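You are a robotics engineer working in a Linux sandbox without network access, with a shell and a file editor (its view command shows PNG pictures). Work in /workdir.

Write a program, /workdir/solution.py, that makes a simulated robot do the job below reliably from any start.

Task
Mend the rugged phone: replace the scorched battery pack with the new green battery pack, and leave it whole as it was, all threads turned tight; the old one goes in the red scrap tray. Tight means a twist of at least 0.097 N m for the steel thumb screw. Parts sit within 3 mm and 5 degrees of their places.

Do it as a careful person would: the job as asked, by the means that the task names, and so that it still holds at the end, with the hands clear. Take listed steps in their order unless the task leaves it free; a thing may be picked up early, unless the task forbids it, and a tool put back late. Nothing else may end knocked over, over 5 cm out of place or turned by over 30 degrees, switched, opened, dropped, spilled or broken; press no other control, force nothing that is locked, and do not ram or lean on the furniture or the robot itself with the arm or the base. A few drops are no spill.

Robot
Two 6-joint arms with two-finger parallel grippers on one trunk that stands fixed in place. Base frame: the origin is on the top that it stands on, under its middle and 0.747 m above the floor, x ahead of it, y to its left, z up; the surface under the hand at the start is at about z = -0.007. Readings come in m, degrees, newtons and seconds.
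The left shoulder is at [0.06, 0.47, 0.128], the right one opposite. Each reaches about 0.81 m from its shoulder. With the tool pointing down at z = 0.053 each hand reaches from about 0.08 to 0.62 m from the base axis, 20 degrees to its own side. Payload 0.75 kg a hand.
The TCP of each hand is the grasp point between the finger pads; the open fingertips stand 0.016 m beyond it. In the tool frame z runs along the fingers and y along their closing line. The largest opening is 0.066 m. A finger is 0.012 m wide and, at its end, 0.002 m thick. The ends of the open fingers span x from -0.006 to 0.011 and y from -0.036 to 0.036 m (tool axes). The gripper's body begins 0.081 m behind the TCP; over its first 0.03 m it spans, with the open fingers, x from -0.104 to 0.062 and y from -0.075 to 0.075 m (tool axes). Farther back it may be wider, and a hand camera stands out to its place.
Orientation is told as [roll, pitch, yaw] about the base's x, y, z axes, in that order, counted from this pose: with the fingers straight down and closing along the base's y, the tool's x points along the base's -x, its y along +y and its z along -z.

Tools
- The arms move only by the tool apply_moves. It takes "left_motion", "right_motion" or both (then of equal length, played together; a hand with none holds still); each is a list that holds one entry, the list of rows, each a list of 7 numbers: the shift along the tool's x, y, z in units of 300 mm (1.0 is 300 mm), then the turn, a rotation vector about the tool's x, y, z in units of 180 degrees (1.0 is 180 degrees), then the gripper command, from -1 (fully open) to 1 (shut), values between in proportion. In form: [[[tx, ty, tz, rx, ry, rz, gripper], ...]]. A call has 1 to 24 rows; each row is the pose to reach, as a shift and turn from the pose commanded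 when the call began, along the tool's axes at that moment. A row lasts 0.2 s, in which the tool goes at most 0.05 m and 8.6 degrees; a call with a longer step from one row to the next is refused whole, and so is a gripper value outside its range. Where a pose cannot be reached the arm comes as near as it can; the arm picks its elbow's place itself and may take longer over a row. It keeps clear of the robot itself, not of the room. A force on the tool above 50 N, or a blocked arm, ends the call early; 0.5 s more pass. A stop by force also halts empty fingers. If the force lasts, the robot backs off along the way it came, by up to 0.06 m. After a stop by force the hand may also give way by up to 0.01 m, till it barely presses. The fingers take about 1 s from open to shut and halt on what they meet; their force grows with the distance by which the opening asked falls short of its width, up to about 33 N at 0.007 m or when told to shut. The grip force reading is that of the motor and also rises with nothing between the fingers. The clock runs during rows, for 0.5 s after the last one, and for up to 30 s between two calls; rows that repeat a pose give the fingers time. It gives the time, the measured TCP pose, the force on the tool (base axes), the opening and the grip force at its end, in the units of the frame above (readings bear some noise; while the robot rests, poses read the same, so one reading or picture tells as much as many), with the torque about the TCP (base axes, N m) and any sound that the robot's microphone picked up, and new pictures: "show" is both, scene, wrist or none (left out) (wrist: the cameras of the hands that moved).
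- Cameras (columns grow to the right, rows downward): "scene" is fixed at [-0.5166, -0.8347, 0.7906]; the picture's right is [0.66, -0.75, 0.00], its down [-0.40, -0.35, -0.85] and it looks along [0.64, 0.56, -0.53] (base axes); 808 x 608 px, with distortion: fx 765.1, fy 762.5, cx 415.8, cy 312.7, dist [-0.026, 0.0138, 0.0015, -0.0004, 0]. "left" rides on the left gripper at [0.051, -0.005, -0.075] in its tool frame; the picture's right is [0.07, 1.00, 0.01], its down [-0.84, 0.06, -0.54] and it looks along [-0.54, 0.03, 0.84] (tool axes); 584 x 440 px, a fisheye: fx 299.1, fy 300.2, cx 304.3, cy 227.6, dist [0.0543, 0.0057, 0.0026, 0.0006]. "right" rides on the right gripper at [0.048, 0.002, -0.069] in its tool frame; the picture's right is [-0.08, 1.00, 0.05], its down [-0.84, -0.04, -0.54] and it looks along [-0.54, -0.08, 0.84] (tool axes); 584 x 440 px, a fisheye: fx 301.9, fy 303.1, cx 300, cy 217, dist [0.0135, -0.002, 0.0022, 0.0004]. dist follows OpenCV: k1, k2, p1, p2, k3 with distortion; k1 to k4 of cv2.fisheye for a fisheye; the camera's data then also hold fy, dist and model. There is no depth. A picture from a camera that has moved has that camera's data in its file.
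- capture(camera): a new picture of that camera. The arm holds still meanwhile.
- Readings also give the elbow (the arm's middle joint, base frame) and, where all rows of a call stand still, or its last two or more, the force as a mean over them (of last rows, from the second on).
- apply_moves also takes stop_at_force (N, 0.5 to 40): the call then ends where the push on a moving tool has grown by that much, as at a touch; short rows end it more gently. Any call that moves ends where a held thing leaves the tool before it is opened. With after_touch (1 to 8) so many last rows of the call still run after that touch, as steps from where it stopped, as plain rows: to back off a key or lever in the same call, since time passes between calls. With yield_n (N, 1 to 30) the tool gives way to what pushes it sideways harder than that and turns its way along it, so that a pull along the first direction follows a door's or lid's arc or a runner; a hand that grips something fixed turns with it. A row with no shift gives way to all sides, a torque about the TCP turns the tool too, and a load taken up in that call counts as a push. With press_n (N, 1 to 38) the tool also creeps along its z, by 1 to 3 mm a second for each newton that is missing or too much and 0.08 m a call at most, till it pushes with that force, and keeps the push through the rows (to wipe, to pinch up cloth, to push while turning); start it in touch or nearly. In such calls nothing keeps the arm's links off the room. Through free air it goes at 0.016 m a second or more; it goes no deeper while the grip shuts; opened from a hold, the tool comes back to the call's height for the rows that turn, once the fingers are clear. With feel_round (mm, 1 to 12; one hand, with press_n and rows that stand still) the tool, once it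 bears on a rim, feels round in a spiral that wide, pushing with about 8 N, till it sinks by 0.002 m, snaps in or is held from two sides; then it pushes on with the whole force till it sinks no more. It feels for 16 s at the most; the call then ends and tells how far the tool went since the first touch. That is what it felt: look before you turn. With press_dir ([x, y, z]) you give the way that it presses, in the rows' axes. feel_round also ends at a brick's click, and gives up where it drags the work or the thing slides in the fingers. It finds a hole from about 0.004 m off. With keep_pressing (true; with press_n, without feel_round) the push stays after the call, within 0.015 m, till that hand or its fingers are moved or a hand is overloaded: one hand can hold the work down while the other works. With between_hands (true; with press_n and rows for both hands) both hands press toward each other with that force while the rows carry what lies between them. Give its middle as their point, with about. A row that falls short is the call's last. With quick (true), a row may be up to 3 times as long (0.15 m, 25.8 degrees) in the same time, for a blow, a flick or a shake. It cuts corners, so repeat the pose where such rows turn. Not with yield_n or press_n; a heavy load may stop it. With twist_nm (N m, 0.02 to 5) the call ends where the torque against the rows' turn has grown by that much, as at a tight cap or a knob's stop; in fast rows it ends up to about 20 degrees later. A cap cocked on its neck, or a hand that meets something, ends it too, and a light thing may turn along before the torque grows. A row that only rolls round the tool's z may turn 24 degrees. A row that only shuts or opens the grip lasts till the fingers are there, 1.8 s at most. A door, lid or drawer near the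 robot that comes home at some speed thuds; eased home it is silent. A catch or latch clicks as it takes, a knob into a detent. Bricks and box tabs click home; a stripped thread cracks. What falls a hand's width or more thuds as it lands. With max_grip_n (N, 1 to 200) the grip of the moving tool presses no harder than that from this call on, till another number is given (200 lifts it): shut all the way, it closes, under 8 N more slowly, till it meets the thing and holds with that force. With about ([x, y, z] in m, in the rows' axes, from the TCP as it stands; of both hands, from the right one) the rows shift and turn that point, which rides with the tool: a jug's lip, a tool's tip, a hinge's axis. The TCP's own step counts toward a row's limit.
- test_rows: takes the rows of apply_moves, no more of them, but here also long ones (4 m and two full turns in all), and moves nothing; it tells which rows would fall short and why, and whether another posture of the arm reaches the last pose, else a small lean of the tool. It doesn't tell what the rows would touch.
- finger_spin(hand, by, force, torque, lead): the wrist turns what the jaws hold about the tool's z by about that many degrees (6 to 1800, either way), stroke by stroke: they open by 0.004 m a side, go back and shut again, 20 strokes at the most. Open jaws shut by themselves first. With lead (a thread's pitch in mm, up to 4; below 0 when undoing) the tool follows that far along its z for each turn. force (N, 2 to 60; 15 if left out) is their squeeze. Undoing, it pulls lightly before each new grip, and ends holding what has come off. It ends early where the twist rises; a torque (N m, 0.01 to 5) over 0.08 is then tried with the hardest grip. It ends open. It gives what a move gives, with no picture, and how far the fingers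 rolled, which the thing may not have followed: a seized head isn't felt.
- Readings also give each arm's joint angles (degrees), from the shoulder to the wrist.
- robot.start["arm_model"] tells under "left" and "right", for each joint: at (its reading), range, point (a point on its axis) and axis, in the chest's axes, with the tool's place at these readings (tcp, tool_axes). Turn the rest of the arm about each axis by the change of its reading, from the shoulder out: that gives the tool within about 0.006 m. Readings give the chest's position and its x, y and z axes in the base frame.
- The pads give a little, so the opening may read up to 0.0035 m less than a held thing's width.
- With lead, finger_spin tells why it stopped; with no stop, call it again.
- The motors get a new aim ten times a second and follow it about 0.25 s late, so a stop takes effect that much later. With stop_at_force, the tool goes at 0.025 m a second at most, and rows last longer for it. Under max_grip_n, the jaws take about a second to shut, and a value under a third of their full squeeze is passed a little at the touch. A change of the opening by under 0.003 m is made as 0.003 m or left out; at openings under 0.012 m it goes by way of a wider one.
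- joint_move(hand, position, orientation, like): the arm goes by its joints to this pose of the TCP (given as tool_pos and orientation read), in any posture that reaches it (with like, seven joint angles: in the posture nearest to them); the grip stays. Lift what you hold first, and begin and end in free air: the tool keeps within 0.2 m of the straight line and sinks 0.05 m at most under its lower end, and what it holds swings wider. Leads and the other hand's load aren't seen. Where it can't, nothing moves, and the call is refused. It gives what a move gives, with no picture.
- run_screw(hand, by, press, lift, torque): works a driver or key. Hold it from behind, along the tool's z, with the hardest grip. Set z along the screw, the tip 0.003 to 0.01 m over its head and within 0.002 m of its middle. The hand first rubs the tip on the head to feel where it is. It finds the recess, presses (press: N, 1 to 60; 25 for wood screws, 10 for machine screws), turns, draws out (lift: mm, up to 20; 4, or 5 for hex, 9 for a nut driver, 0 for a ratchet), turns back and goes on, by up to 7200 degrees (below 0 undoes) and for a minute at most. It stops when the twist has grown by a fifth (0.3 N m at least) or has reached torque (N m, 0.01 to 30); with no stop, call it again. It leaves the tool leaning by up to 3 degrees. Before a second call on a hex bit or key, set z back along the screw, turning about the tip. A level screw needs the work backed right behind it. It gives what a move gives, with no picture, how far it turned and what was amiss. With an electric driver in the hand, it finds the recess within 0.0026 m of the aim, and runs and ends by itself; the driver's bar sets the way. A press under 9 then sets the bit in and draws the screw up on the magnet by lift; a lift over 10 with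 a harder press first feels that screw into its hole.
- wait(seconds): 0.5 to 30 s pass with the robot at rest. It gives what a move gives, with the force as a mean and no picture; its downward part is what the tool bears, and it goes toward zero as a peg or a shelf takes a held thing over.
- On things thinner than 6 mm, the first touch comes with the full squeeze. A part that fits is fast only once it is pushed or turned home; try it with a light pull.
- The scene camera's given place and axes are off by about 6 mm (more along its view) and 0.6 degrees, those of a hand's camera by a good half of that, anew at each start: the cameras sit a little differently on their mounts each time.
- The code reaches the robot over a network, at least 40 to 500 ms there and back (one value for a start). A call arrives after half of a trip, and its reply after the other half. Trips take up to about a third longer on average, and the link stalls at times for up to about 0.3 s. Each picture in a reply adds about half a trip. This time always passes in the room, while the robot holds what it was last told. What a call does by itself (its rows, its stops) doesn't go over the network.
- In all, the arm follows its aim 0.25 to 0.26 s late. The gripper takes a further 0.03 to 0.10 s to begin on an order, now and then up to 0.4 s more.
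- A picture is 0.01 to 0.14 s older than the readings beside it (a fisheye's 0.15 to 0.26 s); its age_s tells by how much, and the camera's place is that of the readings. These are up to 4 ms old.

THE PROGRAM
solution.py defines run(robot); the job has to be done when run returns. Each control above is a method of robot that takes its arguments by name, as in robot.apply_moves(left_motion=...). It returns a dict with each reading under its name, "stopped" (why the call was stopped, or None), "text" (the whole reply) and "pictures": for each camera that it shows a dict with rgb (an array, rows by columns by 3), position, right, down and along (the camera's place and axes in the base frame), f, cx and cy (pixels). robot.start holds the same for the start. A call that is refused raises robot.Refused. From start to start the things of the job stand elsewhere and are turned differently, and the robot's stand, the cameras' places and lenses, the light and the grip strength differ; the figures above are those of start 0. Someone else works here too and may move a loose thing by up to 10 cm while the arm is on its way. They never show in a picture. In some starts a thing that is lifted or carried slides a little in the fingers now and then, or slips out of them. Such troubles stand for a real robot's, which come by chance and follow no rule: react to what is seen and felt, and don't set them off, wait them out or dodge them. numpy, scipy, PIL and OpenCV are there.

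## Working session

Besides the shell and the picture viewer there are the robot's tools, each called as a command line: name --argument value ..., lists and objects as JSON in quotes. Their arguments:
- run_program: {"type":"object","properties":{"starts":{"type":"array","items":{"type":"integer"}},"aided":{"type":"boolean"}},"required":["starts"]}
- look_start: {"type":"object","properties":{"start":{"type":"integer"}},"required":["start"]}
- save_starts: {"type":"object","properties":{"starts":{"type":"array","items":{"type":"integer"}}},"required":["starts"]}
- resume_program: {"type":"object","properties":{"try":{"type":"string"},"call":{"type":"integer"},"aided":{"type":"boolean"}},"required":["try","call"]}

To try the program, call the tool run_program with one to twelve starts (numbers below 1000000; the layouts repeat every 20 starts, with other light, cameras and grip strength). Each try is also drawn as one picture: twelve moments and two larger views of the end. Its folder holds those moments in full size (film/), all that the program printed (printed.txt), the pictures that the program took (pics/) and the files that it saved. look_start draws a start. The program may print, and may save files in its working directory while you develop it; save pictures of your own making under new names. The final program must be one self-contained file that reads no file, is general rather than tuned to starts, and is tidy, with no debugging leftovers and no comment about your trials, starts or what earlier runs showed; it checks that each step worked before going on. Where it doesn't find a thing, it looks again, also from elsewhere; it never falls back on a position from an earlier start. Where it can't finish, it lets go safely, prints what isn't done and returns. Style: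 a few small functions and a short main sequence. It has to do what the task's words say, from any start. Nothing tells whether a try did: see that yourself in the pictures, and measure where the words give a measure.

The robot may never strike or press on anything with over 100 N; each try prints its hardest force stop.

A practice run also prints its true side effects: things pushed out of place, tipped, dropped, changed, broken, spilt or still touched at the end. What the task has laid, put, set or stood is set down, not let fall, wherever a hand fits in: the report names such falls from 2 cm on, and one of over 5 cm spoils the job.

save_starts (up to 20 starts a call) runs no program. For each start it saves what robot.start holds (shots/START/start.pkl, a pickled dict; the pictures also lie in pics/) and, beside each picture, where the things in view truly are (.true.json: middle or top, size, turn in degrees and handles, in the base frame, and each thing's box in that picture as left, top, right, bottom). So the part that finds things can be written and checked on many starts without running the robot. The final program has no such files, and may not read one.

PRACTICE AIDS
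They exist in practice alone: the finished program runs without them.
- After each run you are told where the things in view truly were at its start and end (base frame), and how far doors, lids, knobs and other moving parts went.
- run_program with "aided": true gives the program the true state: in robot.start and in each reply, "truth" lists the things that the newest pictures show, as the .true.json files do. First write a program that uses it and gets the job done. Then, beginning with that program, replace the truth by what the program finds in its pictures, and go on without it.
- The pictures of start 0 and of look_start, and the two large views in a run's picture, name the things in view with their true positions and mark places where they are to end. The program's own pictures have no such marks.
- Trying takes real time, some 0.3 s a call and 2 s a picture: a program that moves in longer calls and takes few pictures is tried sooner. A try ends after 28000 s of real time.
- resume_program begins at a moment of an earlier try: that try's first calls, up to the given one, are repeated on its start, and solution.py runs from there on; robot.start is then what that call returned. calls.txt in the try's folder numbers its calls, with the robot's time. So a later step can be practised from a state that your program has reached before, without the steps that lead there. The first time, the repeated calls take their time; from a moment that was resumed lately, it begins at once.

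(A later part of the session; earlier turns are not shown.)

```bash
cd /workdir && cat src/40_job.py
```

```text
# ---------------------------------------------------------------- finding things

class Bench:
    """The two arms and what is known of the things on the table."""

    def __init__(self, robot):
        readings = dict(robot.start)
        self.left, self.right = self.arms = [Arm(robot, side, readings) for side in ("left", "right")]
        # A screw that meets its thread while a held cover bears its head may spring out of it.
        self.cover = Part("cover", (128, 58, 11), "yellow", warmth,
                          stripes=np.arange(-3, 4) * 9.35, bite=7, proud=11, entry=8, slide=6.7)
        self.new = Part("new pack", (75.6, 47.7, 12), "green", greenness, bite=5, proud=8, entry=4)
        self.old = Part("scorched pack", (75.6, 47.7, 12), "brown", brownness, bite=5, proud=8)
        self.tray = Part("scrap tray", (136, 95, 28), "red")
        self.troubles = (Trouble, robot.Refused)
        self.table, self.phone = -0.005, None


def nearest(bench, pose):
    return min(bench.arms, key=lambda arm: arm.distance(pose))


def go(bench, arm, goal):
    """Bring a hand to a pose, over the things on the table and with the other arm out of the way."""
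    for mover, pose in [(other, other.rest) for other in bench.arms if other is not arm] + [(arm, goal)]:
        if mover is arm or not within(mover.pose(), pose, spread(30, 20)):
            mover.travel(pose, bench.table + (0.05 if mover.load else 0.075))


def look_from(bench, arm, pose):
    go(bench, arm, arm.drawn_in(pose))
    return arm.look()


def lookout(arm, x, y):
    return level(x, y * arm.sign, arm.rest[2, 3], yaw_of(arm.rest))


def search(bench, part, height, arms):
    """Look over the table from one place after another till the part shows."""
    yaw = 90 * DEG if part.pose is None else yaw_of(part.pose)
    guess = level(z=bench.table + height, yaw=yaw)
    for x, ys in ((0.25, (0.25, 0.13, 0.36, 0.03)), (0.15, (0.07, 0.2)), (0.28, (0.46,))):
        for arm in arms:
            if any(part.see(look_from(bench, arm, lookout(arm, x, y)), guess, radius=1) for y in ys):
                return
    raise Trouble(f"the {part.name} is nowhere to be seen")


def see_near(bench, part, view, guess):
    """Look for a part from close by, where its label can be read too."""
    found = part.see(view, guess)
    if found and part is bench.new:
        part.pose = label_forward(view, part.pose, part.scale)
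    return found


def locate(bench, part):
    """Look at a part from right above it; follow it or search for it if it has moved."""
    for _ in range(5):
        arm, before = nearest(bench, part.pose), part.pose
        facing = min(flat(before), flat(before) @ level(yaw=np.pi),
                     key=lambda pose: abs(wrap(yaw_of(pose) - yaw_of(arm.rest) * 1.2)))
        view = look_from(bench, arm, facing @ level(-0.015, 0, 0.1))
        if not see_near(bench, part, view, before):
            search(bench, part, part.size[2], sorted(bench.arms, key=lambda other: other is not arm))
        elif norm((part.pose - before)[:2, 3]) < 0.03:
            return view
    raise Trouble(f"the {part.name} cannot be made out")


def fit_joints(bench, sights):
    """Joint errors and the cover's pose and size from (arm, joints, cover before the camera) sights."""
    def misfit(guess):
        cover, scale, zeros = level(*guess[:4]), guess[4], dict(zip(bench.arms, guess[5:].reshape(2, 6)))
        misses = [six_of(inv(cover) @ arm.chain(joints + zeros[arm])[0] @ arm.eye
                         @ frame(seen[:3, :3], seen[:3, 3] * scale)) / spread(0.8, 0.25)
                  for arm, joints, seen in sights]
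        usual = np.tile([0.8, 0.3, 0.4, 2, 1.5, 2], 2) * DEG
        return np.r_[np.ravel(misses), guess[5:] / usual, (scale - 1) / 0.05]

    cover = bench.cover
    start = np.r_[cover.pose[:3, 3], yaw_of(cover.pose), cover.scale, bench.left.zero, bench.right.zero]
    best = least_squares(misfit, start, loss="soft_l1", f_scale=2).x
    cover.pose, (bench.left.zero, bench.right.zero) = level(*best[:4]), best[5:].reshape(2, 6)
    cover.scale = bench.new.scale = bench.old.scale = best[4]
    note("cal", cover.pose, cover.scale, bench.left.zero / DEG, bench.right.zero / DEG, np.std(misfit(best)))


def calibrate(bench):
    """Look at the cover with both hands from several sides, to learn where the hands truly are."""
    cover, sights = bench.cover, []
    for arm in sorted(bench.arms, key=lambda arm: arm.distance(cover.pose)):
        count = len(sights)
        for x, y, z, turn in ((0, 0, 0.13, 0), (0, -0.03, 0.1, 20), (0, 0.03, 0.1, -20),
                              (0, 0, 0.04, 0), (-0.05, 0, 0.045, 0)):
            middle = level(*cover.pose[:3, 3], arm.bearing(cover.pose) - 10 * DEG * arm.sign)
            view = look_from(bench, arm, middle @ level(x, y, z, turn * DEG))
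            if cover.see(view, cover.pose):
                seen = inv(view.pose) @ cover.pose
                sights.append((arm, arm.joints(), frame(seen[:3, :3], seen[:3, 3] / cover.scale)))
                fit_joints(bench, sights)
        if len(sights) < count + 2:
            raise Trouble(f"the {arm.side} hand does not see the cover well enough")
    bench.phone = above(cover.pose, -cover.size[2])
    bench.table = bench.phone[2, 3] - 0.022 * cover.scale
    for part in (cover, bench.new, bench.old, bench.tray):  # the leaflet behind shows their likenesses
        part.farthest = bench.phone[0, 3] + 0.11


def measure_phone(bench, view, tilt):
    edges = scaled(PHONE_EDGES, bench.cover.scale)
    return fit_edges([(view, warmth(view.rgb), edges)], bench.phone, spread(5, (tilt, tilt, 2)), 5 * MM)


def see_phone(bench, view):
    pose, share = measure_phone(bench, view, 0.5)
    note("phone", pose, share)
    if share < 0.5:
        raise Trouble("the phone is not in its place")
    bench.phone = pose


def learn_marks(bench, arm, hover):
    """Edges of the phone and its holder, by which a hand at this pose over it can steer when loaded."""
    for height in (0.035, 0):
        see_phone(bench, look_from(bench, arm, above(flat(bench.phone) @ hover, height)))
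    arm.settle(flat(bench.phone) @ hover, MM)
    view = arm.look()
    see_phone(bench, view)
    points = (grid(-0.085, 0.11, -0.06, 0.06, 0.3 * MM) - [0, 0, 0.004]) * bench.cover.scale
    return [(tone, learn_edges(view, tone(view.rgb), bench.phone, points)) for tone in (brightness, warmth)]


def ways(bench, part, pose, reach=REACH):
    """The (arm, turn) pairs with which a hand has room to hold the part at this pose, best first."""
    def roomy(arm, hand):
        body = carry(hand, [(0.105, 0, 0), (-0.08, 0, 0), (0, 0.08, 0), (0, -0.08, 0)])
        at_leaflet = hand[0, 0] > 0.8 and hand[0, 3] > bench.phone[0, 3] - 0.01
        at_pole = norm(body[:, :2], axis=1).min() < 0.045
        return arm.distance(hand) < reach and abs(arm.swivel(hand)) < 160 * DEG and not (at_leaflet or at_pole)

    pairs = [(arm, turn) for arm in bench.arms for turn in (0, np.pi) if roomy(arm, part.grasp(pose, turn))]
    return sorted(pairs, key=lambda way: (way[0].distance(pose), abs(way[0].swivel(part.grasp(pose, way[1])))))


def free_place(bench, arm, part, wish, yaws, suits):
    """A pose for the part on bare table, as near to the wished point as suits."""
    step = 4 * MM
    points = grid(0, 0.44, wish[1] - 0.3, wish[1] + 0.3, step) + [0, 0, bench.table]
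    bare = np.any([bare_table(look_from(bench, arm, lookout(arm, 0.2, y)), points) for y in (0.26, 0.14, 0.02)], 0)
    bare &= points[..., 0] < bench.phone[0, 3] + 0.05
    half = np.array([part.size[0] / 2 + 0.012, WIDE / 2 + 0.018])
    footprints = [np.float32(np.all(patch(norm(half), step, yaw) < half, -1)) for yaw in yaws]
    clutter = np.array([1 - cv2.filter2D(np.float32(bare), -1, footprint / footprint.sum(),
                                         borderType=cv2.BORDER_CONSTANT) for footprint in footprints])
    cost = 10 * clutter + norm(points[..., :2] - wish, axis=-1)
    keep(bare)
    for index in sorted(zip(*np.nonzero(clutter < 0.04)), key=lambda index: cost[index]):
        place = level(*points[index[1:]] + [0, 0, part.size[2]], yaws[index[0]])
        if suits(place):
            note("place", part.name, place, clutter[index])
            return place
    raise Trouble(f"there is no free place for the {part.name}")


# ---------------------------------------------------------------- handling parts

def pick(bench, arm, part, turn):
    """Take a part across its width, looking at it all the way down, and lift it clear."""
    def grasp():
        before = part.pose
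        if not (see_near(bench, part, arm.look(), before) and within(part.pose, before, spread(15, 12))):
            raise Trouble(f"the {part.name} has moved")
        return part.grasp(part.pose if tilt_of(part.pose) > 4 * DEG else flat(part.pose), turn)

    go(bench, arm, above(part.grasp(flat(part.pose), turn), 0.04))
    arm.jaws(part.size[1] + 0.01)
    arm.glide(grasp() @ level(z=part.bite + 6 * MM), pace=0.008)
    for _ in range(4):
        goal = grasp()
        if within(arm.pose(), goal, spread((1.5, 0.8, 20), (3, 3, 1.5))):
            break
        arm.settle(goal @ level(z=part.bite + 4 * MM))
    if arm.lower(goal) > 1.5 * MM:
        arm.jaws(part.size[1] + 3 * MM)
        arm.lower(goal)
    goal = grasp()
    note("grasp", inv(goal) @ arm.pose())
    if not within(arm.pose(), above(goal, -1.5 * MM), spread((6, 5, 4), 6)):
        raise Trouble(f"the fingers did not get round the {part.name}")
    if abs(arm.jaws(0) + 2 * MM - part.size[1]) > 4 * MM:
        raise Trouble(f"the fingers did not get hold of the {part.name}")
    arm.load, arm.hold, arm.source = part, inv(part.grasp(np.eye(4), turn)), flat(part.pose)
    lift(bench, arm)
    truth("picked")


def lift(bench, arm):
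    """Raise the held part a little. If the phone hangs on it, set it back and undo the screws more."""
    def phone_heights():
        phone, _ = measure_phone(bench, check_hold(arm), 3)
        return carry(phone, [(SCREW_X, 0, 0), (-SCREW_X, 0, 0)])[:, 2]

    start, part = arm.pose(), arm.load
    before = phone_heights() if is_on_phone(bench, part) else None
    for height in (6.5, 7.5, 8.5):
        if (arm.pose() - start)[2, 3] < 7 * MM:
            arm.nudge(start, max(height * MM - (arm.pose() - start)[2, 3], 1.5 * MM))
    if before is not None:
        rise = phone_heights() - before
        note("lift", (arm.pose() - start)[2, 3], rise / MM)
        if rise.max() > 1.7 * MM:
            arm.lower(start)
            release(arm)
            for end in (-1, 1) if part is bench.cover else ():
                undo_screw(bench, end, 3)
            raise Trouble(f"the phone still hung on the {part.name}")
    arm.glide(above(start, 0.012), pace=3 * MM)


def is_on_phone(bench, part):
    return within(flat(part.pose), bench.phone, spread((110, 60, 60), 360))


def check_hold(arm):
    """Look how the part lies in the fingers now. Gives the view, with the part masked."""
    view, hand, part = arm.look(), arm.pose(), arm.load
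    if arm.read("finger_gap") < part.size[1] - 8 * MM:
        raise Trouble(f"the {part.name} slipped out")
    if part.see(view, hand @ arm.hold) and norm((part.pose - hand)[:3, 3]) < 0.04:
        arm.hold = inv(hand) @ part.pose
    note("hold", arm.hold)
    view.hide(part.corners(hand @ arm.hold))
    return view


def release(arm):
    part = arm.load
    arm.steer([arm.joints()])  # no lead, so that the hand does not creep on
    part.pose, arm.load = arm.pose() @ arm.hold, None
    arm.jaws(part.size[1] + 7 * MM)
    arm.glide(above(arm.pose(), 0.035), pace=5 * MM)
    arm.jaws(WIDE)
    truth("released")


def set_down(bench, arm, place):
    go(bench, arm, above(place, 0.036) @ inv(arm.hold))
    check_hold(arm)
    goal = place @ inv(arm.hold)
    arm.glide(above(goal, 0.015), pace=6 * MM)
    if arm.lower(goal, 6 * MM) > 10 * MM:
        raise Trouble(f"something lies under the {arm.load.name}")
    release(arm)


def insert(bench, arm, marks):
    """Line the held part up over its seat in the phone and lower it; lift it again if it catches."""
    part = arm.load
    hover = part.entry + 4 * MM

    def aim():
        view = check_hold(arm)
        sets = [(view, tone(view.rgb), edges) for tone, edges in marks]
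        phone, share = fit_edges(sets, bench.phone, spread(3, (0.5, 0.5, 1)), 3 * MM)
        if share > 0.4:
            bench.phone = phone
        note("aim", inv(part.seat(bench.phone)) @ arm.pose() @ arm.hold, share)
        return part.seat(bench.phone) @ inv(arm.hold)

    go(bench, arm, above(part.seat(bench.phone), hover + 6 * MM) @ inv(arm.hold))
    for _ in range(10):
        for _ in range(8):
            goal = aim()
            if within(arm.pose(), above(goal, hover), spread((0.6, 0.6, 2), (1.5, 1.5, 0.8))):
                break
            arm.settle(above(goal, hover), tries=3)
        arm.lower(above(goal, max(part.slide * part.scale, (bench.phone - goal)[2, 3])))
        aim()
        truth("lowered")
        rim = carry(inv(part.seat(bench.phone)), bench.new.corners(arm.pose() @ arm.hold))[:, 2].max()
        note("rim", rim / part.scale / MM)
        if rim < part.entry * part.scale:
            return release(arm)
        lift(bench, arm)
    raise Trouble(f"the {part.name} does not go into its seat")


def bring_near(bench, part, wanted):
    """One of the wanted ways to take the part; if need be it is first laid where there is one."""
    def fitting(pose, *reach):
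        return [way for way in wanted if way in ways(bench, part, pose, *reach)]

    in_the_way = part is not bench.old and is_on_phone(bench, part)
    if in_the_way or not fitting(part.pose):
        if not ways(bench, part, part.pose, REACH + 0.01):
            raise Trouble(f"no hand reaches the {part.name}")
        arm, turn = ways(bench, part, part.pose, REACH + 0.01)[0]
        place = free_place(bench, arm, part, (0.19, 0), np.arange(12) * 30 * DEG, lambda pose: (
            (arm, turn) in ways(bench, part, pose, REACH - 0.02)
            and all(fitting(pose @ level(yaw=slant * DEG), REACH - 0.02) for slant in (-12, 12))))
        pick(bench, arm, part, turn)
        set_down(bench, arm, place)
        locate(bench, part)
    if not fitting(part.pose):
        raise Trouble(f"the {part.name} does not lie within reach")
    return fitting(part.pose)[0]


def is_seated(bench, part):
    view = locate(bench, part)
    if not within(part.pose, part.seat(bench.phone), spread(12, 12)):
        return False
    view.hide(part.corners(part.pose))
    see_phone(bench, view)
    note("seated?", inv(part.seat(bench.phone)) @ part.pose)
    return within(part.pose, part.seat(bench.phone), spread((2.5, 2.5, 2.2), (1.8, 1.8, 3)))


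def let_go(bench):
    """Put back what a hand still holds, open the fingers and raise both hands."""
    for arm in bench.arms:
        if arm.load and arm.jaws(0) > arm.load.size[1] - 8 * MM:
            try:
                set_down(bench, arm, arm.source)
            except bench.troubles:
                arm.lower(above(arm.pose(), bench.table - arm.pose()[2, 3]))
                release(arm)
        if arm.load:
            fallen = flat(arm.pose() @ arm.hold)
            arm.load.pose, arm.load = above(fallen, bench.table + 0.02 - fallen[2, 3]), None
        if arm.opening == 0:
            arm.jaws(arm.read("finger_gap") + 0.012)
        if arm.pose()[2, 3] < bench.table + 0.07:
            arm.glide(above(arm.pose(), bench.table + 0.075 - arm.pose()[2, 3]), pace=6 * MM)
        arm.jaws(WIDE)


# ---------------------------------------------------------------- screws

SWEEP = 160 * DEG
TWIST = 0.11


def straddle(arm, head):
    arm.jaws(0.03)
    arm.settle(above(head, 0.015), MM)
    if arm.lower(head) > 4 * MM:
        raise Trouble("the fingers did not get round the screw")


def reach_screw(bench, end):
    """Put the nearer hand's open fingers round a screw, centred first if it sits off its hole."""
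    cover = bench.cover
    arm = nearest(bench, cover.pose @ level(end * SCREW_X))
    offset = level(end * SCREW_X * cover.scale, yaw=np.pi * (arm is bench.left))
    for _ in range(4):
        for height in (0.048, 0.021):
            view = look_from(bench, arm, above(flat(cover.pose) @ offset, height))
            if not cover.see(view, cover.pose):
                raise Trouble("the cover cannot be made out")
        hole = flat(cover.pose @ offset)
        head, shift = above(hole, 3.3 * MM), find_head(view, hole, cover.scale)
        if abs(shift[1]) < 2.5 * MM and norm(shift) < 4 * MM:
            straddle(arm, head)
            return arm, head
        straddle(arm, head @ level(*shift))
        arm.jaws(0)
        for across in np.linspace(shift[1], -4 * MM * np.sign(shift[1]), 5)[1:]:
            arm.nudge(head @ level(y=across))
        arm.jaws(0.03)
        leave_screw(arm)
    raise Trouble("a screw does not sit in its hole")


def leave_screw(arm):
    arm.glide(above(arm.pose(), 0.04), pace=8 * MM)
    arm.jaws(WIDE)
    truth("left screw")


def grip_screw(arm, head, swivel):
    arm.roll(swivel - arm.swivel(arm.pose()), pace=22 * DEG)
    arm.settle(level(*head[:3, 3], arm.bearing(head) + swivel), MM, 6)
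    if not 0.011 < arm.jaws(0) < 0.021:
        raise Trouble("the fingers did not get hold of the screw")


def stroke(arm, head, sense, run_up=0.0):
    """One turn of the wrist: sense 1 undoes, -1 does up. Gives the angle up to a stop by twist."""
    start = -SWEEP * (sense + arm.sign) / 2
    grip_screw(arm, head, start + sense * run_up)
    if run_up:
        arm.nudge(arm.pose(), -MM, touching=True)  # a screw that is lifted drops back into its thread
        arm.roll(-sense * run_up)
    turned = np.inf
    if arm.roll(sense * SWEEP, twist_nm=TWIST):
        turned = abs(arm.swivel(arm.pose()) - start)
        arm.roll(sense * 12 * DEG, pace=5 * DEG)
    note("stroke", sense, turned / DEG, inv(head) @ arm.pose(), arm.read("torque")[2], arm.read("finger_gap"))
    arm.jaws(0.03)
    return turned


def wind(arm, head, sense, strokes):
    """Turn a screw stroke by stroke; True if it comes to a stop that holds in a fresh grip too."""
    return any(stroke(arm, head, sense) < np.inf and stroke(arm, head, sense) < 40 * DEG
               for _ in range(strokes))


def undo_screw(bench, end, strokes=17):
    """Turn a screw out of its thread, and to and fro over the thread's start, where it may hang."""
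    arm, head = reach_screw(bench, end)
    wind(arm, head, 1, strokes)
    if all(stroke(arm, head, 1, run_up=105 * DEG) < np.inf for _ in range(3)):
        raise Trouble("a screw does not come free")
    leave_screw(arm)


def start_screw(bench, end):
    arm, head = reach_screw(bench, end)
    wind(arm, head, -1, 7)
    leave_screw(arm)


def tighten_screw(bench, end):
    arm, head = reach_screw(bench, end)
    if not wind(arm, head, -1, 22):
        raise Trouble("a screw does not get tight")
    leave_screw(arm)


# ---------------------------------------------------------------- the job

def find_things(bench):
    for arm in bench.arms:
        for y in (0.36, 0.28, 0.2):
            go(bench, arm, lookout(arm, 0.21, y))
            if arm.find_own_fingers():
                break
    search(bench, bench.cover, 0.033, [bench.right, bench.left])
    calibrate(bench)
    search(bench, bench.new, bench.new.size[2], [bench.left, bench.right])
    search(bench, bench.tray, bench.tray.size[2], [bench.right, bench.left])


def take_cover_off(bench):
    cover = bench.cover
    locate(bench, cover)
    if cover.pose[2, 3] > bench.table + cover.size[2] + 8 * MM:
        arm, turn = ways(bench, cover, cover.pose, REACH + 0.01)[0]
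        wish = bench.phone[:2, 3] + [-0.14, 0.12 * arm.sign]
        place = free_place(bench, arm, cover, wish, [yaw_of(bench.phone)],
                           lambda pose: (arm, turn) in ways(bench, cover, pose, REACH - 0.03))
        pick(bench, arm, cover, turn)
        set_down(bench, arm, place)


def is_scrapped(bench):
    locate(bench, bench.tray)
    locate(bench, bench.old)
    note("scrapped?", inv(bench.tray.pose) @ bench.old.pose)
    return within(flat(bench.old.pose), bench.tray.pose, spread((40, 22, 40), 360))


def scrap_old_pack(bench):
    old, tray = bench.old, bench.tray
    if old.pose is None:
        old.pose = old.seat(bench.phone)
    if is_scrapped(bench):
        return
    arm, turn = bring_near(bench, old, [(nearest(bench, tray.pose), turn) for turn in (0, np.pi)])
    pick(bench, arm, old, turn)
    for _ in range(3):
        before = tray.pose
        go(bench, arm, before @ level(-0.02, 0, 0.025))
        if not tray.see(check_hold(arm), before, least=0.1):
            raise Trouble("the scrap tray has moved")
        if within(tray.pose, before, spread(30, 15)):
            tray.pose = before
            break
    set_down(bench, arm, tray.pose @ level(z=4 * MM + old.size[2] - tray.size[2], yaw=turn))
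    if not is_scrapped(bench):
        raise Trouble("the scorched pack is not in the tray")


def fit(bench, part):
    if is_seated(bench, part):
        return
    arm, turn = bring_near(bench, part, ways(bench, part, part.seat(bench.phone)))
    marks = learn_marks(bench, arm, part.grasp(part.seat(level(z=part.entry + 4 * MM)), turn))
    pick(bench, arm, part, turn)
    insert(bench, arm, marks)
    if not is_seated(bench, part):
        raise Trouble(f"the {part.name} does not sit right")


def put_cover_on(bench):
    if not is_seated(bench, bench.cover):
        take_cover_off(bench)
        fit(bench, bench.new)
        fit(bench, bench.cover)


def check_cover(bench):
    if not is_seated(bench, bench.cover):
        raise Trouble("the cover does not sit right")


STEPS = {"find the things": find_things,
         "undo the right screw": lambda bench: undo_screw(bench, -1),
         "undo the left screw": lambda bench: undo_screw(bench, 1),
         "take the cover off": take_cover_off,
         "put the scorched pack in the tray": scrap_old_pack,
         "fit the new pack": lambda bench: fit(bench, bench.new),
         "put the cover on": put_cover_on,
         "start the right screw": lambda bench: start_screw(bench, -1),
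         "tighten the left screw": lambda bench: tighten_screw(bench, 1),
         "tighten the right screw": lambda bench: tighten_screw(bench, -1),
         "check the cover": check_cover}


def attempt(bench, step, tries=8):
    """Do a step; after trouble let go and begin it anew."""
    for count in range(tries):
        try:
            if count:
                let_go(bench)
            step(bench)
            return True
        except bench.troubles as trouble:
            print("Trouble:", trouble)
            note("TROUBLE", trouble)
            truth("trouble")
    return False


def withdraw(bench):
    let_go(bench)
    go(bench, bench.left, bench.left.rest)


def run(robot):
    bench, undone = Bench(robot), list(STEPS)
    bench, undone = resume(robot, bench, undone)
    while undone and attempt(bench, STEPS[undone[0]]):
        undone.pop(0)
        checkpoint(bench, undone)
    attempt(bench, withdraw, 3)
    print("Not done: " + ", ".join(undone) if undone else "The phone is mended.")
```

```bash
cd /workdir && cat src/10_geometry.py src/20_view.py src/25_parts.py
```

```text
"""Replace the battery pack of the rugged phone.

Poses are 4x4 matrices in the base frame, z up. A part's origin is the middle of its top face, x
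along its length. The phone's origin is the middle of its bay, level with its back, x toward the
lenses. A hand's origin lies between its fingertips, x the way its camera looks.
"""
import cv2
import numpy as np
from scipy.ndimage import gaussian_filter1d, map_coordinates
from scipy.optimize import least_squares
from scipy.spatial.transform import Rotation

MM = 0.001
DEG = np.pi / 180
inv = np.linalg.inv
norm = np.linalg.norm


class Trouble(Exception):
    """A step that could not be done."""


# ---------------------------------------------------------------- poses

def frame(rotation=np.eye(3), position=(0, 0, 0)):
    pose = np.eye(4)
    pose[:3, :3], pose[:3, 3] = rotation, position
    return pose


def motion(six):
    """The pose for a shift and a rotation vector."""
    return frame(Rotation.from_rotvec(six[3:]).as_matrix(), six[:3])


def six_of(pose):
    return np.r_[pose[:3, 3], Rotation.from_matrix(pose[:3, :3]).as_rotvec()]


def way_to(goal, pose):
    """The shift and turn, along the base's axes, that lead from a pose to a goal."""
    return np.r_[(goal - pose)[:3, 3], six_of(goal @ inv(pose))[3:]]


def level(x=0.0, y=0.0, z=0.0, yaw=0.0):
    cos, sin = np.cos(yaw), np.sin(yaw)
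    return frame([[cos, -sin, 0], [sin, cos, 0], [0, 0, 1]], (x, y, z))


def above(pose, height):
    return level(z=height) @ pose


def yaw_of(pose):
    return np.arctan2(-pose[0, 1], pose[1, 1])


def tilt_of(pose):
    return np.arccos(min(pose[2, 2], 1))


def flat(pose):
    return level(*pose[:3, 3], yaw_of(pose))


def wrap(angle):
    return (angle + np.pi) % (2 * np.pi) - np.pi


def carry(pose, points):
    return np.asarray(points) @ pose[:3, :3].T + pose[:3, 3]


def spread(shift, turn):
    """Six margins from millimetres and degrees."""
    return np.r_[np.broadcast_to(shift, 3) * MM, np.broadcast_to(turn, 3) * DEG]


def within(pose, other, margins):
    return bool(np.all(abs(six_of(inv(other) @ pose)) <= margins))


def grid(x0, x1, y0, y1, step):
    x, y = np.mgrid[x0:x1:step, y0:y1:step]
    return np.stack([x, y, 0 * x], -1)


def patch(radius, step, yaw):
    """A square grid round the origin, as distances along and across the direction yaw."""
    half = np.ceil(radius / step) * step
    points = grid(-half, half + step / 2, -half, half + step / 2, step)
    return abs(carry(level(yaw=-yaw), points)[..., :2])


# ---------------------------------------------------------------- pictures

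class View:
    """A fisheye picture, the pose of its camera and the pixels that nothing near hides."""

    def __init__(self, picture, pose):
        self.lens, self.pose = picture, pose
        self.rgb = balanced(picture["rgb"].astype(np.float32))
        self.clear = np.zeros(self.rgb.shape[:2], np.uint8)
        self.clear[4:-4, 4:-4] = 1

    def project(self, points):
        x, y, z = np.moveaxis(carry(inv(self.pose), points), -1, 0)
        lens, radius = self.lens, np.hypot(x, y) + 1e-12
        angle = np.arctan2(radius, z)
        gain = angle * np.polyval([*lens["dist"][3::-1], 1], np.minimum(angle, 1.3) ** 2) / radius
        return np.stack([lens["f"] * gain * x + lens["cx"], lens["fy"] * gain * y + lens["cy"]], -1)

    def at(self, image, points):
        """An image's values at points in space, and whether these are in sight."""
        pixels = self.project(points)
        return sample(image, pixels), sample(self.clear, pixels, 0) > 0

    def hide(self, corners):
        """Mask what lies behind the convex body with these corners."""
        share = np.linspace(0, 1, 9)[:, None, None, None]
        points = (share * corners[:, None] + (1 - share) * corners).reshape(-1, 3)
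        outline = cv2.convexHull(self.project(points).astype(np.int32))
        cv2.fillConvexPoly(self.clear, outline, 0)
        cv2.polylines(self.clear, [outline], True, 0, 8)


def sample(image, pixels, order=1):
    return map_coordinates(image, [pixels[..., 1], pixels[..., 0]], order=order, mode="nearest")


def balanced(rgb):
    """The picture without its colour cast: the pale table comes out grey."""
    pixels = cv2.resize(rgb, None, fx=0.25, fy=0.25, interpolation=cv2.INTER_AREA).reshape(-1, 3)
    low, high = pixels.min(1), pixels.max(1)
    pale = pixels[(low > 60) & (high < 250) & (high < 1.45 * low)]
    return rgb / np.median(pale / pale[:, 1:2], 0) if len(pale) else rgb


def brightness(rgb):
    return rgb.mean(-1)


def warmth(rgb):
    return rgb[..., 0] - rgb[..., 2]


def brownness(rgb):
    return 2 * np.minimum(warmth(rgb), 3.7 * rgb[..., 1] - 2 * rgb[..., 0])


def greenness(rgb):
    return rgb[..., 1] - rgb[..., 0]


def colour_map(rgb, colour):
    """How much each pixel is of the named colour, from 0 to 1."""
    rgb = cv2.GaussianBlur(rgb, (0, 0), 0.8) + 8
    red, blue = np.log(rgb[..., 0] / rgb[..., 1]), np.log(rgb[..., 2] / rgb[..., 1])
    shade = rgb.max(-1) / np.percentile(rgb.max(-1), 85)
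    margins = {"yellow": (-blue - 0.2, 2 * red + 0.1, 0.2 - blue - 1.3 * red),
               "green": (-red - 0.12, -blue),
               "red": (red + 0.25 * blue - 0.26,),
               "brown": (red - blue - 0.11, 2 * red - 0.05, blue + 0.6, 0.45 - red - 0.25 * blue, 0.9 - shade)}
    return np.clip(np.min(margins[colour], 0) / 0.2, 0, 1)


def edge(start, end, lower, step=2 * MM, trim=MM):
    """Rows of point, tangent and the way to where the image is lower, along a straight edge."""
    start, end = np.array(start, float), np.array(end, float)
    length = norm(end - start)
    tangent = (end - start) / length
    count = max(2, int((length - 2 * trim) / step) + 1)
    points = start + np.linspace(trim, length - trim, count)[:, None] * tangent
    return np.c_[points, np.tile([*tangent, *lower], (count, 1))]


def rectangle(x0, x1, y0, y1, z, sign=1, trim=MM):
    """The edges of a rectangle in which the image is higher (sign 1) or lower (-1) than around."""
    return np.vstack([edge((x0, y0, z), (x1, y0, z), (0, -sign, 0), trim=trim),
                      edge((x0, y1, z), (x1, y1, z), (0, sign, 0), trim=trim),
                      edge((x0, y0, z), (x0, y1, z), (-sign, 0, 0), trim=trim),
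                      edge((x1, y0, z), (x1, y1, z), (sign, 0, 0), trim=trim)])


def circle(x, radius):
    angle = np.arange(0, 360, 15) * DEG
    outward = np.c_[np.cos(angle), np.sin(angle), 0 * angle]
    return np.c_[radius * outward + [x, 0, 0], np.cross([0, 0, 1], outward), outward]


def find_edges(view, image, pose, edges, reach):
    """The steepest fall of the image across each edge point: pixels, normals, found, in sight."""
    at = view.project(carry(pose, edges[:, :3]))
    along = view.project(carry(pose, edges[:, :3] + 1e-4 * edges[:, 3:6])) - at
    lower = view.project(carry(pose, edges[:, :3] + 1e-4 * edges[:, 6:])) - at
    normal = along[:, ::-1] * [-1, 1] / norm(along, axis=1)[:, None]
    normal *= np.sign(np.sum(normal * lower, 1))[:, None]
    steps = np.arange(-reach - 2, reach + 2.01, 0.5)
    pixels = at[:, None] + steps[:, None] * normal[:, None]
    fall = -2 * gaussian_filter1d(sample(image, pixels), 1.6, axis=1, order=1)
    row = np.arange(len(edges))
    peak = np.argmax((fall * np.exp(-0.5 * (steps / reach) ** 2))[:, 4:-4], 1) + 4
    peak += np.argmax([fall[row, peak + d] for d in range(-2, 3)], 0) - 2
    before, top, after = (fall[row, peak + d] for d in (-1, 0, 1))
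    nudge = 0.25 * np.clip((before - after) / (before - 2 * top + after - 1e-9), -2, 2)
    hit = at + (steps[peak] + nudge)[:, None] * normal
    seen = sample(view.clear, at, 0) > 0
    found = seen & (top > 3) & (top >= np.maximum(before, after)) & (sample(view.clear, hit, 0) > 0)
    return hit, normal, found, seen


def fit_edges(sets, guess, doubt, slack=3.5 * MM):
    """The pose that lays (view, image, edges) sets on their pictures, and the share that fits."""
    six, first = np.zeros(6), sets[0][0]
    pixels = slack * first.lens["f"] / norm((guess - first.pose)[:3, 3])
    for reach in np.maximum(np.round(pixels * np.array([1, 0.7, 0.4, 0.2, 0])), 2):
        finds = [find_edges(view, image, guess @ motion(six), edges, reach)
                 for view, image, edges in sets]

        def misfit(six):
            pose = guess @ motion(six)
            return np.concatenate([
                np.sum((view.project(carry(pose, edges[:, :3])) - hit) * normal, 1)[found]
                for (view, _, edges), (hit, normal, found, _) in zip(sets, finds)])

        slope = np.array([misfit(six + d) - misfit(six - d) for d in np.eye(6) * 1e-5]).T / 2e-5
        for _ in range(8):
            miss = misfit(six)
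            weight = 1 / (1 + (4 * miss / reach) ** 2)
            six = six - np.linalg.solve(slope.T * weight @ slope + np.diag(doubt ** -2.0),
                                        slope.T @ (weight * miss) + six / doubt ** 2)
    seen = sum(find[3].sum() for find in finds)
    return guess @ motion(six), np.sum(abs(misfit(six)) < 1) / max(seen, 30)


def learn_edges(view, image, pose, points):
    """The edges that an image shows on a grid of points, to know that place again."""
    plan, seen = view.at(cv2.GaussianBlur(image, (0, 0), 1.2), carry(pose, points))
    slope_x, slope_y = np.gradient(plan)
    ridges = cv2.Canny(np.int16(slope_y * 100), np.int16(slope_x * 100), 200, 300, L2gradient=True)
    keep = (ridges > 0) & (cv2.erode(np.uint8(seen), np.ones((7, 7))) > 0)
    lower = -np.stack([slope_x, slope_y, 0 * plan], -1)[keep]
    lower /= norm(lower, axis=1)[:, None]
    return np.c_[points[keep], np.cross([0, 0, 1], lower), lower][::3]


def bare_table(view, points):
    """Which points of the table show as light and free of any outline."""
    tone = cv2.GaussianBlur(np.log(view.rgb + 25), (0, 0), 1.5)
    slope = np.hypot(*np.gradient(tone, axis=(0, 1))).max(-1)
    light = brightness(view.rgb)
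    busy = (slope > 0.04) | (light < 0.4 * np.percentile(light, 75))
    busy, seen = view.at(cv2.dilate(np.float32(busy), None), points)
    return seen & (busy == 0)


# ---------------------------------------------------------------- parts

SCREW_X = 0.053
PHONE_EDGES = np.vstack(
    [circle(end * SCREW_X, 0.0042) for end in (1, -1)]
    + [rectangle(x0, x1, y - 0.0036, y + 0.0036, -0.0005)
       for x0, x1 in ((-0.0718, -0.0536), (0.0779, 0.0951)) for y in (0.0362, -0.0362)]
    + [edge((-0.035, side * 0.0406, -0.0024), (0.058, side * 0.0406, -0.0024), (0, side, 0), 4 * MM)
       for side in (1, -1)])


class Part:
    """A box-shaped thing: its look, where it was last seen and how it is held and fitted.

    Lengths are given in mm: bite is how far the fingertips reach below its top, proud how far it
    stands above the phone's back when fitted. From entry above that place on it is guided by its
    seat, and the last of the way, slide, it goes by itself.
    """

    def __init__(self, name, size, colour, contrast=None, stripes=(), bite=0, proud=0, entry=0, slide=0):
        self.name, self.colour, self.contrast = name, colour, contrast
        self.nominal, self.stripes = np.array(size) * MM, np.array(stripes) * MM
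        self.bite, self.proud, self.entry, self.slide = bite * MM, proud * MM, entry * MM, slide * MM
        self.scale, self.pose = 1.0, None
        self.farthest = 0.48  # how far ahead it may lie

    @property
    def size(self):
        return self.nominal * self.scale

    def corners(self, pose):
        signs = [(x, y, z) for x in (-0.5, 0.5) for y in (-0.5, 0.5) for z in (0, -1)]
        return carry(pose, signs * self.size)

    def seat(self, phone):
        return phone @ level(z=self.proud * self.scale)

    def grasp(self, pose, turn):
        return pose @ level(z=-self.bite, yaw=turn)

    def edges(self, view, pose):
        """The edges of the top face, and its stripes. A striped part does without those that face the view."""
        x, y = self.nominal[:2] / 2
        outline = rectangle(-x, x, -y, y, 0, trim=3 * MM)
        if len(self.stripes):
            eye = carry(inv(pose), view.pose[:3, 3]) / self.scale
            outline = outline[np.sum((eye - outline[:, :3]) * outline[:, 6:], 1) < 0]
        stripes = [rectangle(x - 0.00195, x + 0.00195, -0.022, 0.022, 0, -1) for x in self.stripes]
        return scaled(np.vstack([outline, *stripes]), self.scale)

    def measure(self, view, guess, slack):
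        """The part's exact pose near a guess, and the share of its edges that are there."""
        return fit_edges([(view, self.contrast(view.rgb), self.edges(view, guess))], guess, spread(10, 3), slack)

    def template(self, yaw, step):
        offsets = patch(norm(self.size[:2] / 2 + 0.01), step, yaw)
        outside = np.max(offsets - self.size[:2] / 2, -1)
        face = np.clip(0.5 - outside / (2 * step), 0, 1)
        for x in self.stripes * self.scale:
            face[np.all(abs(offsets - [x, 0]) < [0.002, 0.022], -1)] = 0
        rest = (outside < 0.01) - face
        return np.float32(face / face.sum() - rest / rest.sum())

    def spot(self, view, guess, radius, step=1.5 * MM):
        """The level pose round a guess where colour and shape match best, and how well (up to 1)."""
        x, y, z = guess[:3, 3]
        x0, x1 = np.clip([x - radius, x + radius], -0.02, self.farthest)
        y0, y1 = np.clip([y - radius, y + radius], -0.58, 0.45)
        points = grid(x0, x1 + step, y0, y1 + step, step) + [0, 0, z]
        colour, seen = view.at(colour_map(view.rgb, self.colour), points)
        plan = np.float32(np.where(seen, colour, 0.1))
        yaws = yaw_of(guess) + np.arange(-88, 90, 4) * DEG
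        scores = np.array([cv2.filter2D(plan, -1, self.template(yaw, step), borderType=cv2.BORDER_CONSTANT)
                           for yaw in yaws])
        best, row, column = np.unravel_index(scores.argmax(), scores.shape)
        return level(*points[row, column], yaws[best]), scores.max()

    def see(self, view, guess, radius=0.13, least=0.25):
        """Look for the part round a guess; True, with its pose noted, if it is there."""
        pose, score = self.spot(view, guess, radius)
        share, slack = 1, 3.5 * MM if len(self.stripes) else 6 * MM
        if self.contrast and score > least:
            fits = [self.measure(view, guess, MM), self.measure(view, guess, slack)]
            fits += [self.measure(view, pose @ level(x), slack) for x in (0, 0.009, -0.009)]
            best = max(share for _, share in fits)
            pose, share = next(fit for fit in fits if fit[1] > best - 0.03)
        note("see", self.name, pose, "score", score, "share", share)
        found = score > least and share > 0.6
        if found:
            self.pose = pose
        return found


def scaled(edges, scale):
    return np.c_[edges[:, :3] * scale, edges[:, 3:]]


def find_head(view, hole, scale, step=0.4 * MM):
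    """Where a screw's head shows on the cover, as a shift from its hole."""
    points = grid(-0.022, 0.022, -0.022, 0.022, step)
    plan, _ = view.at(warmth(view.rgb) / (view.rgb[..., 0] + 15), carry(above(hole, 0.011 * scale), points))
    yellow = np.clip(plan / np.percentile(plan, 75), 0, 1)
    radius = norm(patch(0.012, step, 0), axis=-1) / scale
    head, rim = (cv2.filter2D(yellow, -1, ring / ring.sum()) for ring in (radius < 0.008, abs(radius - 0.00925) < 0.00125))
    scores = (rim - head) * (head < 0.35) * (norm(points, axis=-1) < 0.01)
    note("head", points.reshape(-1, 3)[scores.argmax()] / MM, head.flat[scores.argmax()], scores.max())
    if scores.max() < 0.25:
        raise Trouble("a screw is not in the cover")
    return points.reshape(-1, 3)[scores.argmax()]


def label_forward(view, pose, scale):
    """A pack's pose turned so that x points to the end where its label's lines begin."""
    lines = grid(0.004, 0.030, -0.017, -0.006, 0.5 * MM) * scale

    def ink(pose):
        begun, blank = (view.at(view.rgb[..., 0], carry(pose, lines * [end, 1, 1]))[0] for end in (1, -1))
        return abs(np.diff(begun)).mean() - abs(np.diff(blank)).mean()

    note("ink", ink(pose), ink(pose @ level(yaw=np.pi)))
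    return max(pose, pose @ level(yaw=np.pi), key=ink)
```

```bash
cd /workdir && cat strip.py mk.sh n.sh sum.sh dev/x.py dev/k2.py dev/k3.py dev/hook.py dev/ed.py; ls runs | tail -20
```

```text
import glob, re
src = ''.join(open(f).read() for f in sorted(glob.glob('/workdir/src/*.py')))
lines = [l for l in src.split('\n') if not re.match(r'\s*(note\(|keep\(|truth\(|checkpoint\(|bench, undone = resume\()', l)]
open('/workdir/solution.py', 'w').write('\n'.join(lines))
#!/bin/sh
# dev build; optional arg: state file under runs/
cd /workdir; (cat src/*.py dev/hook.py; echo "_STATE = '$1'") > solution.py
#!/bin/sh
# n.sh run from to [grep -v pattern]
awk -v a=$2 -v b=$3 '{n=substr($1,2)+0} n>=a && n<=b' /workdir/runs/$1/notes.txt | grep -vE "${4:-zzzz}" | sed 's/steel thumb //; s/yellow battery //; s/ battery pack//; s/rugged //; s/red scrap //' | cut -c1-170
#!/bin/sh
for r in /workdir/runs/$1_*; do echo "== $(basename $r)"; grep -E "$2" $r/notes.txt | sed 's/steel thumb //; s/yellow battery //; s/ battery pack//; s/rugged //; s/red scrap //; s/; the commanded.*//' | cut -c1-${3:-130}; done


def _screws():
    return np.array(sorted(_TRUTH['steel thumb screw'], key=lambda s: s[1])) * [1000, 1000, 1000, 1, 1]
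_M = {}
_learn, _release, _insert = learn_marks, release, insert
def learn_marks(*a):
    _M['marks'] = _learn(*a); return _M['marks']
def insert(bench, arm, marks):
    _M.update(bench=bench, arm=arm, turn=np.pi * (abs(yaw_of(arm.hold)) > 1), on=arm.load is bench.cover, n=_N[0])
    if _M['on']: _M['s0'] = _screws()
    try: _insert(bench, arm, marks)
    finally: _M['on'] = False
def release(arm):
    if not _M.get('on'): return _release(arm)
    bench = _M['bench']; cover = bench.cover; s0 = _M['s0']; sm = _screws()
    p = inv(cover.seat(bench.phone)) @ arm.pose() @ arm.hold
    h = carry(p, [(-SCREW_X * cover.scale, 0, 0), (SCREW_X * cover.scale, 0, 0)])[:, 2] / MM / cover.scale
    z = arm.read('tool_pos')[2]
    _release(arm)
    sag = (_LOG[-4][2][arm.side + '_tool_pos'][2] - z) / MM
    s1 = _screws()
    if len(s1) < 2 or len(s0) < 2 or len(sm) < 2: return note('R 0 E missing', len(s0), len(sm), len(s1))
    if _TRUTH['yellow battery cover'][0][4] > 1: note('R 0 E covtilt', _TRUTH['yellow battery cover'][0][4])
    c = _TRUTH['rugged phone'][0]; holes = carry(level(*c[:3], (c[3] + 180) * DEG), np.array([(-65, 0, 0), (41, 0, 0)]) * MM * cover.scale)[:, :2] / MM
    for i in range(2):
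        note('R 0 E', 'RL'[i], 'off', '%.1f' % norm(sm[i, :2] - holes[i]), 'after', '%.1f' % norm(s1[i, :2] - holes[i]), 'dyaw', '%d' % round(wrap((s1[i, 3] - sm[i, 3]) * DEG) / DEG), 'pre', '%d' % round(wrap((sm[i, 3] - s0[i, 3]) * DEG) / DEG), 'tilt', s1[i, 4], 'left', '%.1f' % h[i], 'drift', '%.1f' % sag, 'F', _N[0] - _M['n'])

def _run(robot):
    bench = Bench(robot)
    for name in list(STEPS)[:7]: attempt(bench, STEPS[name])
    for k in range(13):
        try:
            let_go(bench)
            if not is_seated(bench, bench.cover): note('R 0 E unseated')
            if len(_screws()) < 2 or _screws()[:, 4].max() > 30: break
            for end in (-1, 1): undo_screw(bench, end, 0)
            pick(bench, _M['arm'], bench.cover, _M['turn'])
            insert(bench, _M['arm'], _M['marks'])
        except bench.troubles as t:
            note('R 0 E trouble', t)
import glob,sys,re,collections,numpy as np
D=collections.defaultdict(list)
for d in sorted(glob.glob(f'runs/{sys.argv[1]}_*')):
    out=[]
    for l in open(d+'/notes.txt'):
        w=l.split()
        if len(w)<5 or w[1]!='R': continue
        if w[4] in 'RL':
            v=dict(zip(w[5::2],map(float,w[6::2]))); D[w[3]].append(v)
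            out.append((w[3] if w[4]=='R' else '')+'%d'%v['dyaw']+('!T%d'%v['tilt'] if v['tilt']>4 else '')+('!A%.0f'%v['after'] if v['after']>2.3 else ''))
        else: out.append('['+' '.join(w[3:])[:60]+']')
    print(d[5:],' '.join(out))
for k,v in D.items():
    y=np.abs([x['dyaw'] for x in v]); print(k,len(v),'>=5:',(y>=5).sum(),'>=15:',(y>=15).sum(),'left',np.percentile([x['left'] for x in v],[5,50,95]),'drift',np.percentile([x['drift'] for x in v],[50,95]),'F',np.percentile([x['F'] for x in v],[50,100]))
import glob,sys,numpy as np
V=[]
for d in sorted(glob.glob(f'runs/{sys.argv[1]}_*')):
    for l in open(d+'/notes.txt'):
        w=l.split()
        if len(w)>5 and w[1]=='R' and w[4] in 'RL': V.append(dict(zip(w[5::2],map(float,w[6::2]))))
off=np.array([v['off'] for v in V]); y=np.abs([v['dyaw'] for v in V])
for a,b in ((0,.7),(.7,1.2),(1.2,1.7),(1.7,2.2),(2.2,3),(3,9)):
    m=(off>=a)&(off<b); print(a,b,m.sum(),sorted(y[m].astype(int).tolist())[::-1][:14])
h=np.array([v['left'] for v in V]); p=np.abs([v['pre'] for v in V])
for a,b in ((0,4.5),(4.5,5),(5,5.5),(5.5,6),(6,6.5),(6.5,7),(7,9)):
    m=(h>=a)&(h<b); print('h',a,b,m.sum(),sorted(y[m].astype(int).tolist())[::-1][:8],'pre',sorted(p[m].astype(int).tolist())[::-1][:8])
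print('sag',np.percentile([v['drift'] for v in V],[0,5,50,95,100]))


import pickle, os, traceback
np.set_printoptions(precision=2, suppress=True, linewidth=200)
_N = [0]; _F = [None]; _KEEP = []; _TRUTH = {}; _SHOWN = {}; _T = [0]
def _fmt(a):
    if isinstance(a, np.ndarray) and a.shape == (4, 4):
        return '<%.1f %.1f %.1f|%.1f %.1f %.1f>' % (*a[:3, 3] * 1000, *Rotation.from_matrix(a[:3, :3]).as_euler('xyz', degrees=True))
    if isinstance(a, (float, np.floating)): return '%.4g' % a
    return str(a)
def note(*a):
    if _F[0] is None: _F[0] = open('notes.txt', 'w')
    print(f'[{_N[0]}]', *map(_fmt, a), file=_F[0], flush=True)
def keep(v):
    if isinstance(v, View): _KEEP.append((_N[0], {k: (cv2.imencode('.png', x)[1] if k == 'rgb' else x) for k, x in v.lens.items()}, v.pose, np.packbits(v.clear)))
    else: cv2.imwrite(f'bare{_N[0]}.png', np.uint8(v)[::-1, ::-1] * 255)
def truth(tag):
    if not _TRUTH: return
    if tag in ('picked', 'released', 'left screw', 'trouble', 'end'): _R[0].capture(camera=_R[0].last)
    for n, t in _TRUTH.items():
        if _SHOWN.get(n) != t: note('   TRUE', tag, n, t); _SHOWN[n] = t
_R = [None]; _LOG = []
class Spy:
    def __init__(s, r):
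        s._r = r; s.start = r.start; s.Refused = r.Refused; _R[0] = s; s.last = 'right'
    def __getattr__(s, n):
        def f(**kw):
            o = getattr(s._r, n)(**kw); _N[0] += 1
            if 'left_motion' in kw: s.last = 'left'
            if 'right_motion' in kw: s.last = 'right'
            _LOG.append((n, kw, {k: v for k, v in o.items() if k not in ('pictures', 'truth', 'text')}))
            new = {}
            for t in o.get('truth') or []:
                if 'centre' in t and any(k in t['name'] for k in ('pack', 'cover', 'screw', 'tray', 'rugged')): new.setdefault(t['name'], []).append((*t['centre'], t['yaw'], t['tilt']))
            _TRUTH.update(new)
            if n != 'capture':
                ex = [l for l in o['text'].split('\n') if not l.startswith(('left_', 'right_', 'chest', 'time')) and 'joints allow' not in l and 'torque grew' not in l and 'stops so far' not in l]
                F = max(norm(o[h + '_contact_force']) for h in ('left', 'right'))
                if ex or F > 22: note('TEXT', ex, 'F', F)
            return o
        return f
def checkpoint(bench, undone):
    note('=== next', undone[:1], 't', bench.left.readings['time'])
    parts = {k: {a: b for a, b in vars(v).items() if a in ('pose', 'scale')} for k, v in vars(bench).items() if isinstance(v, Part)}
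    rest = {k: v for k, v in vars(bench).items() if not isinstance(v, (Part, Arm)) and k not in ('arms', 'troubles')}
    arms = [{k: v for k, v in vars(a).items() if k not in ('robot', 'readings', 'load')} for a in bench.arms]
    pickle.dump((parts, rest, arms, list(undone), _N[0]), open(f'state{_N[0]}.pkl', 'wb'))
def resume(robot, bench, undone):
    if not _STATE: return bench, undone
    parts, rest, arms, undone, _N[0] = pickle.load(open('/workdir/runs/' + _STATE, 'rb'))
    vars(bench).update(rest)
    for k, v in parts.items(): vars(getattr(bench, k)).update(v)
    for a, v in zip(bench.arms, arms): vars(a).update(v)
    return bench, undone
_run = run
def run(robot):
    spy = Spy(robot)
    if _STATE: spy.start = {**pickle.load(open('/workdir/shots/0/start.pkl', 'rb')), **{k: v for k, v in robot.wait(seconds=0.5).items() if k != 'pictures'}}
    try: _run(spy); truth('end')
    except Exception: note('CRASH', traceback.format_exc()); raise
    finally: pickle.dump(_KEEP, open('views.pkl', 'wb')); pickle.dump(({**spy.start, 'truth': None}, _LOG), open('log.pkl', 'wb'))
def rel(robot, cam=None):
    c = robot.capture(camera=cam or robot.last)
    cov = _TRUTH['yellow battery cover'][0]; ph = _TRUTH['rugged phone'][0]
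    S = sorted(_TRUTH['steel thumb screw'], key=lambda s: s[1])
    return 'cov %d %d %d y%d t%d ph %d %d %d t%d | ' % (*np.round(np.array(cov[:3]) * 1000), *cov[3:], *np.round(np.array(ph[:3]) * 1000), ph[4]) + ' | '.join('%d %d %d y%d t%d' % (*np.round(np.array(s[:3]) * 1000), *s[3:]) for s in S)
import glob
def sub(a,b):
    hits=[p for p in glob.glob('/workdir/src/*.py') if a in open(p).read()]
    assert len(hits)==1 and open(hits[0]).read().count(a)==1,(a,hits)
    s=open(hits[0]).read(); open(hits[0],'w').write(s.replace(a,b))
def span(a,z,b):
    hits=[p for p in glob.glob('/workdir/src/*.py') if a in open(p).read()]
    assert len(hits)==1 and open(hits[0]).read().count(a)==1,(a,hits)
    s=open(hits[0]).read(); i=s.index(a); j=s.index(z,i+1) if z else len(s); open(hits[0],'w').write(s[:i]+b+s[j:])
038_start6
038_start9
039_start10
039_start16
039_start200
039_start206
039_start209
039_start3
039_start6
039_start9
040_start206
041_start206
042_start10
042_start200
042_start206
042_start209
042_start215
042_start3
042_start8
042_start9
```

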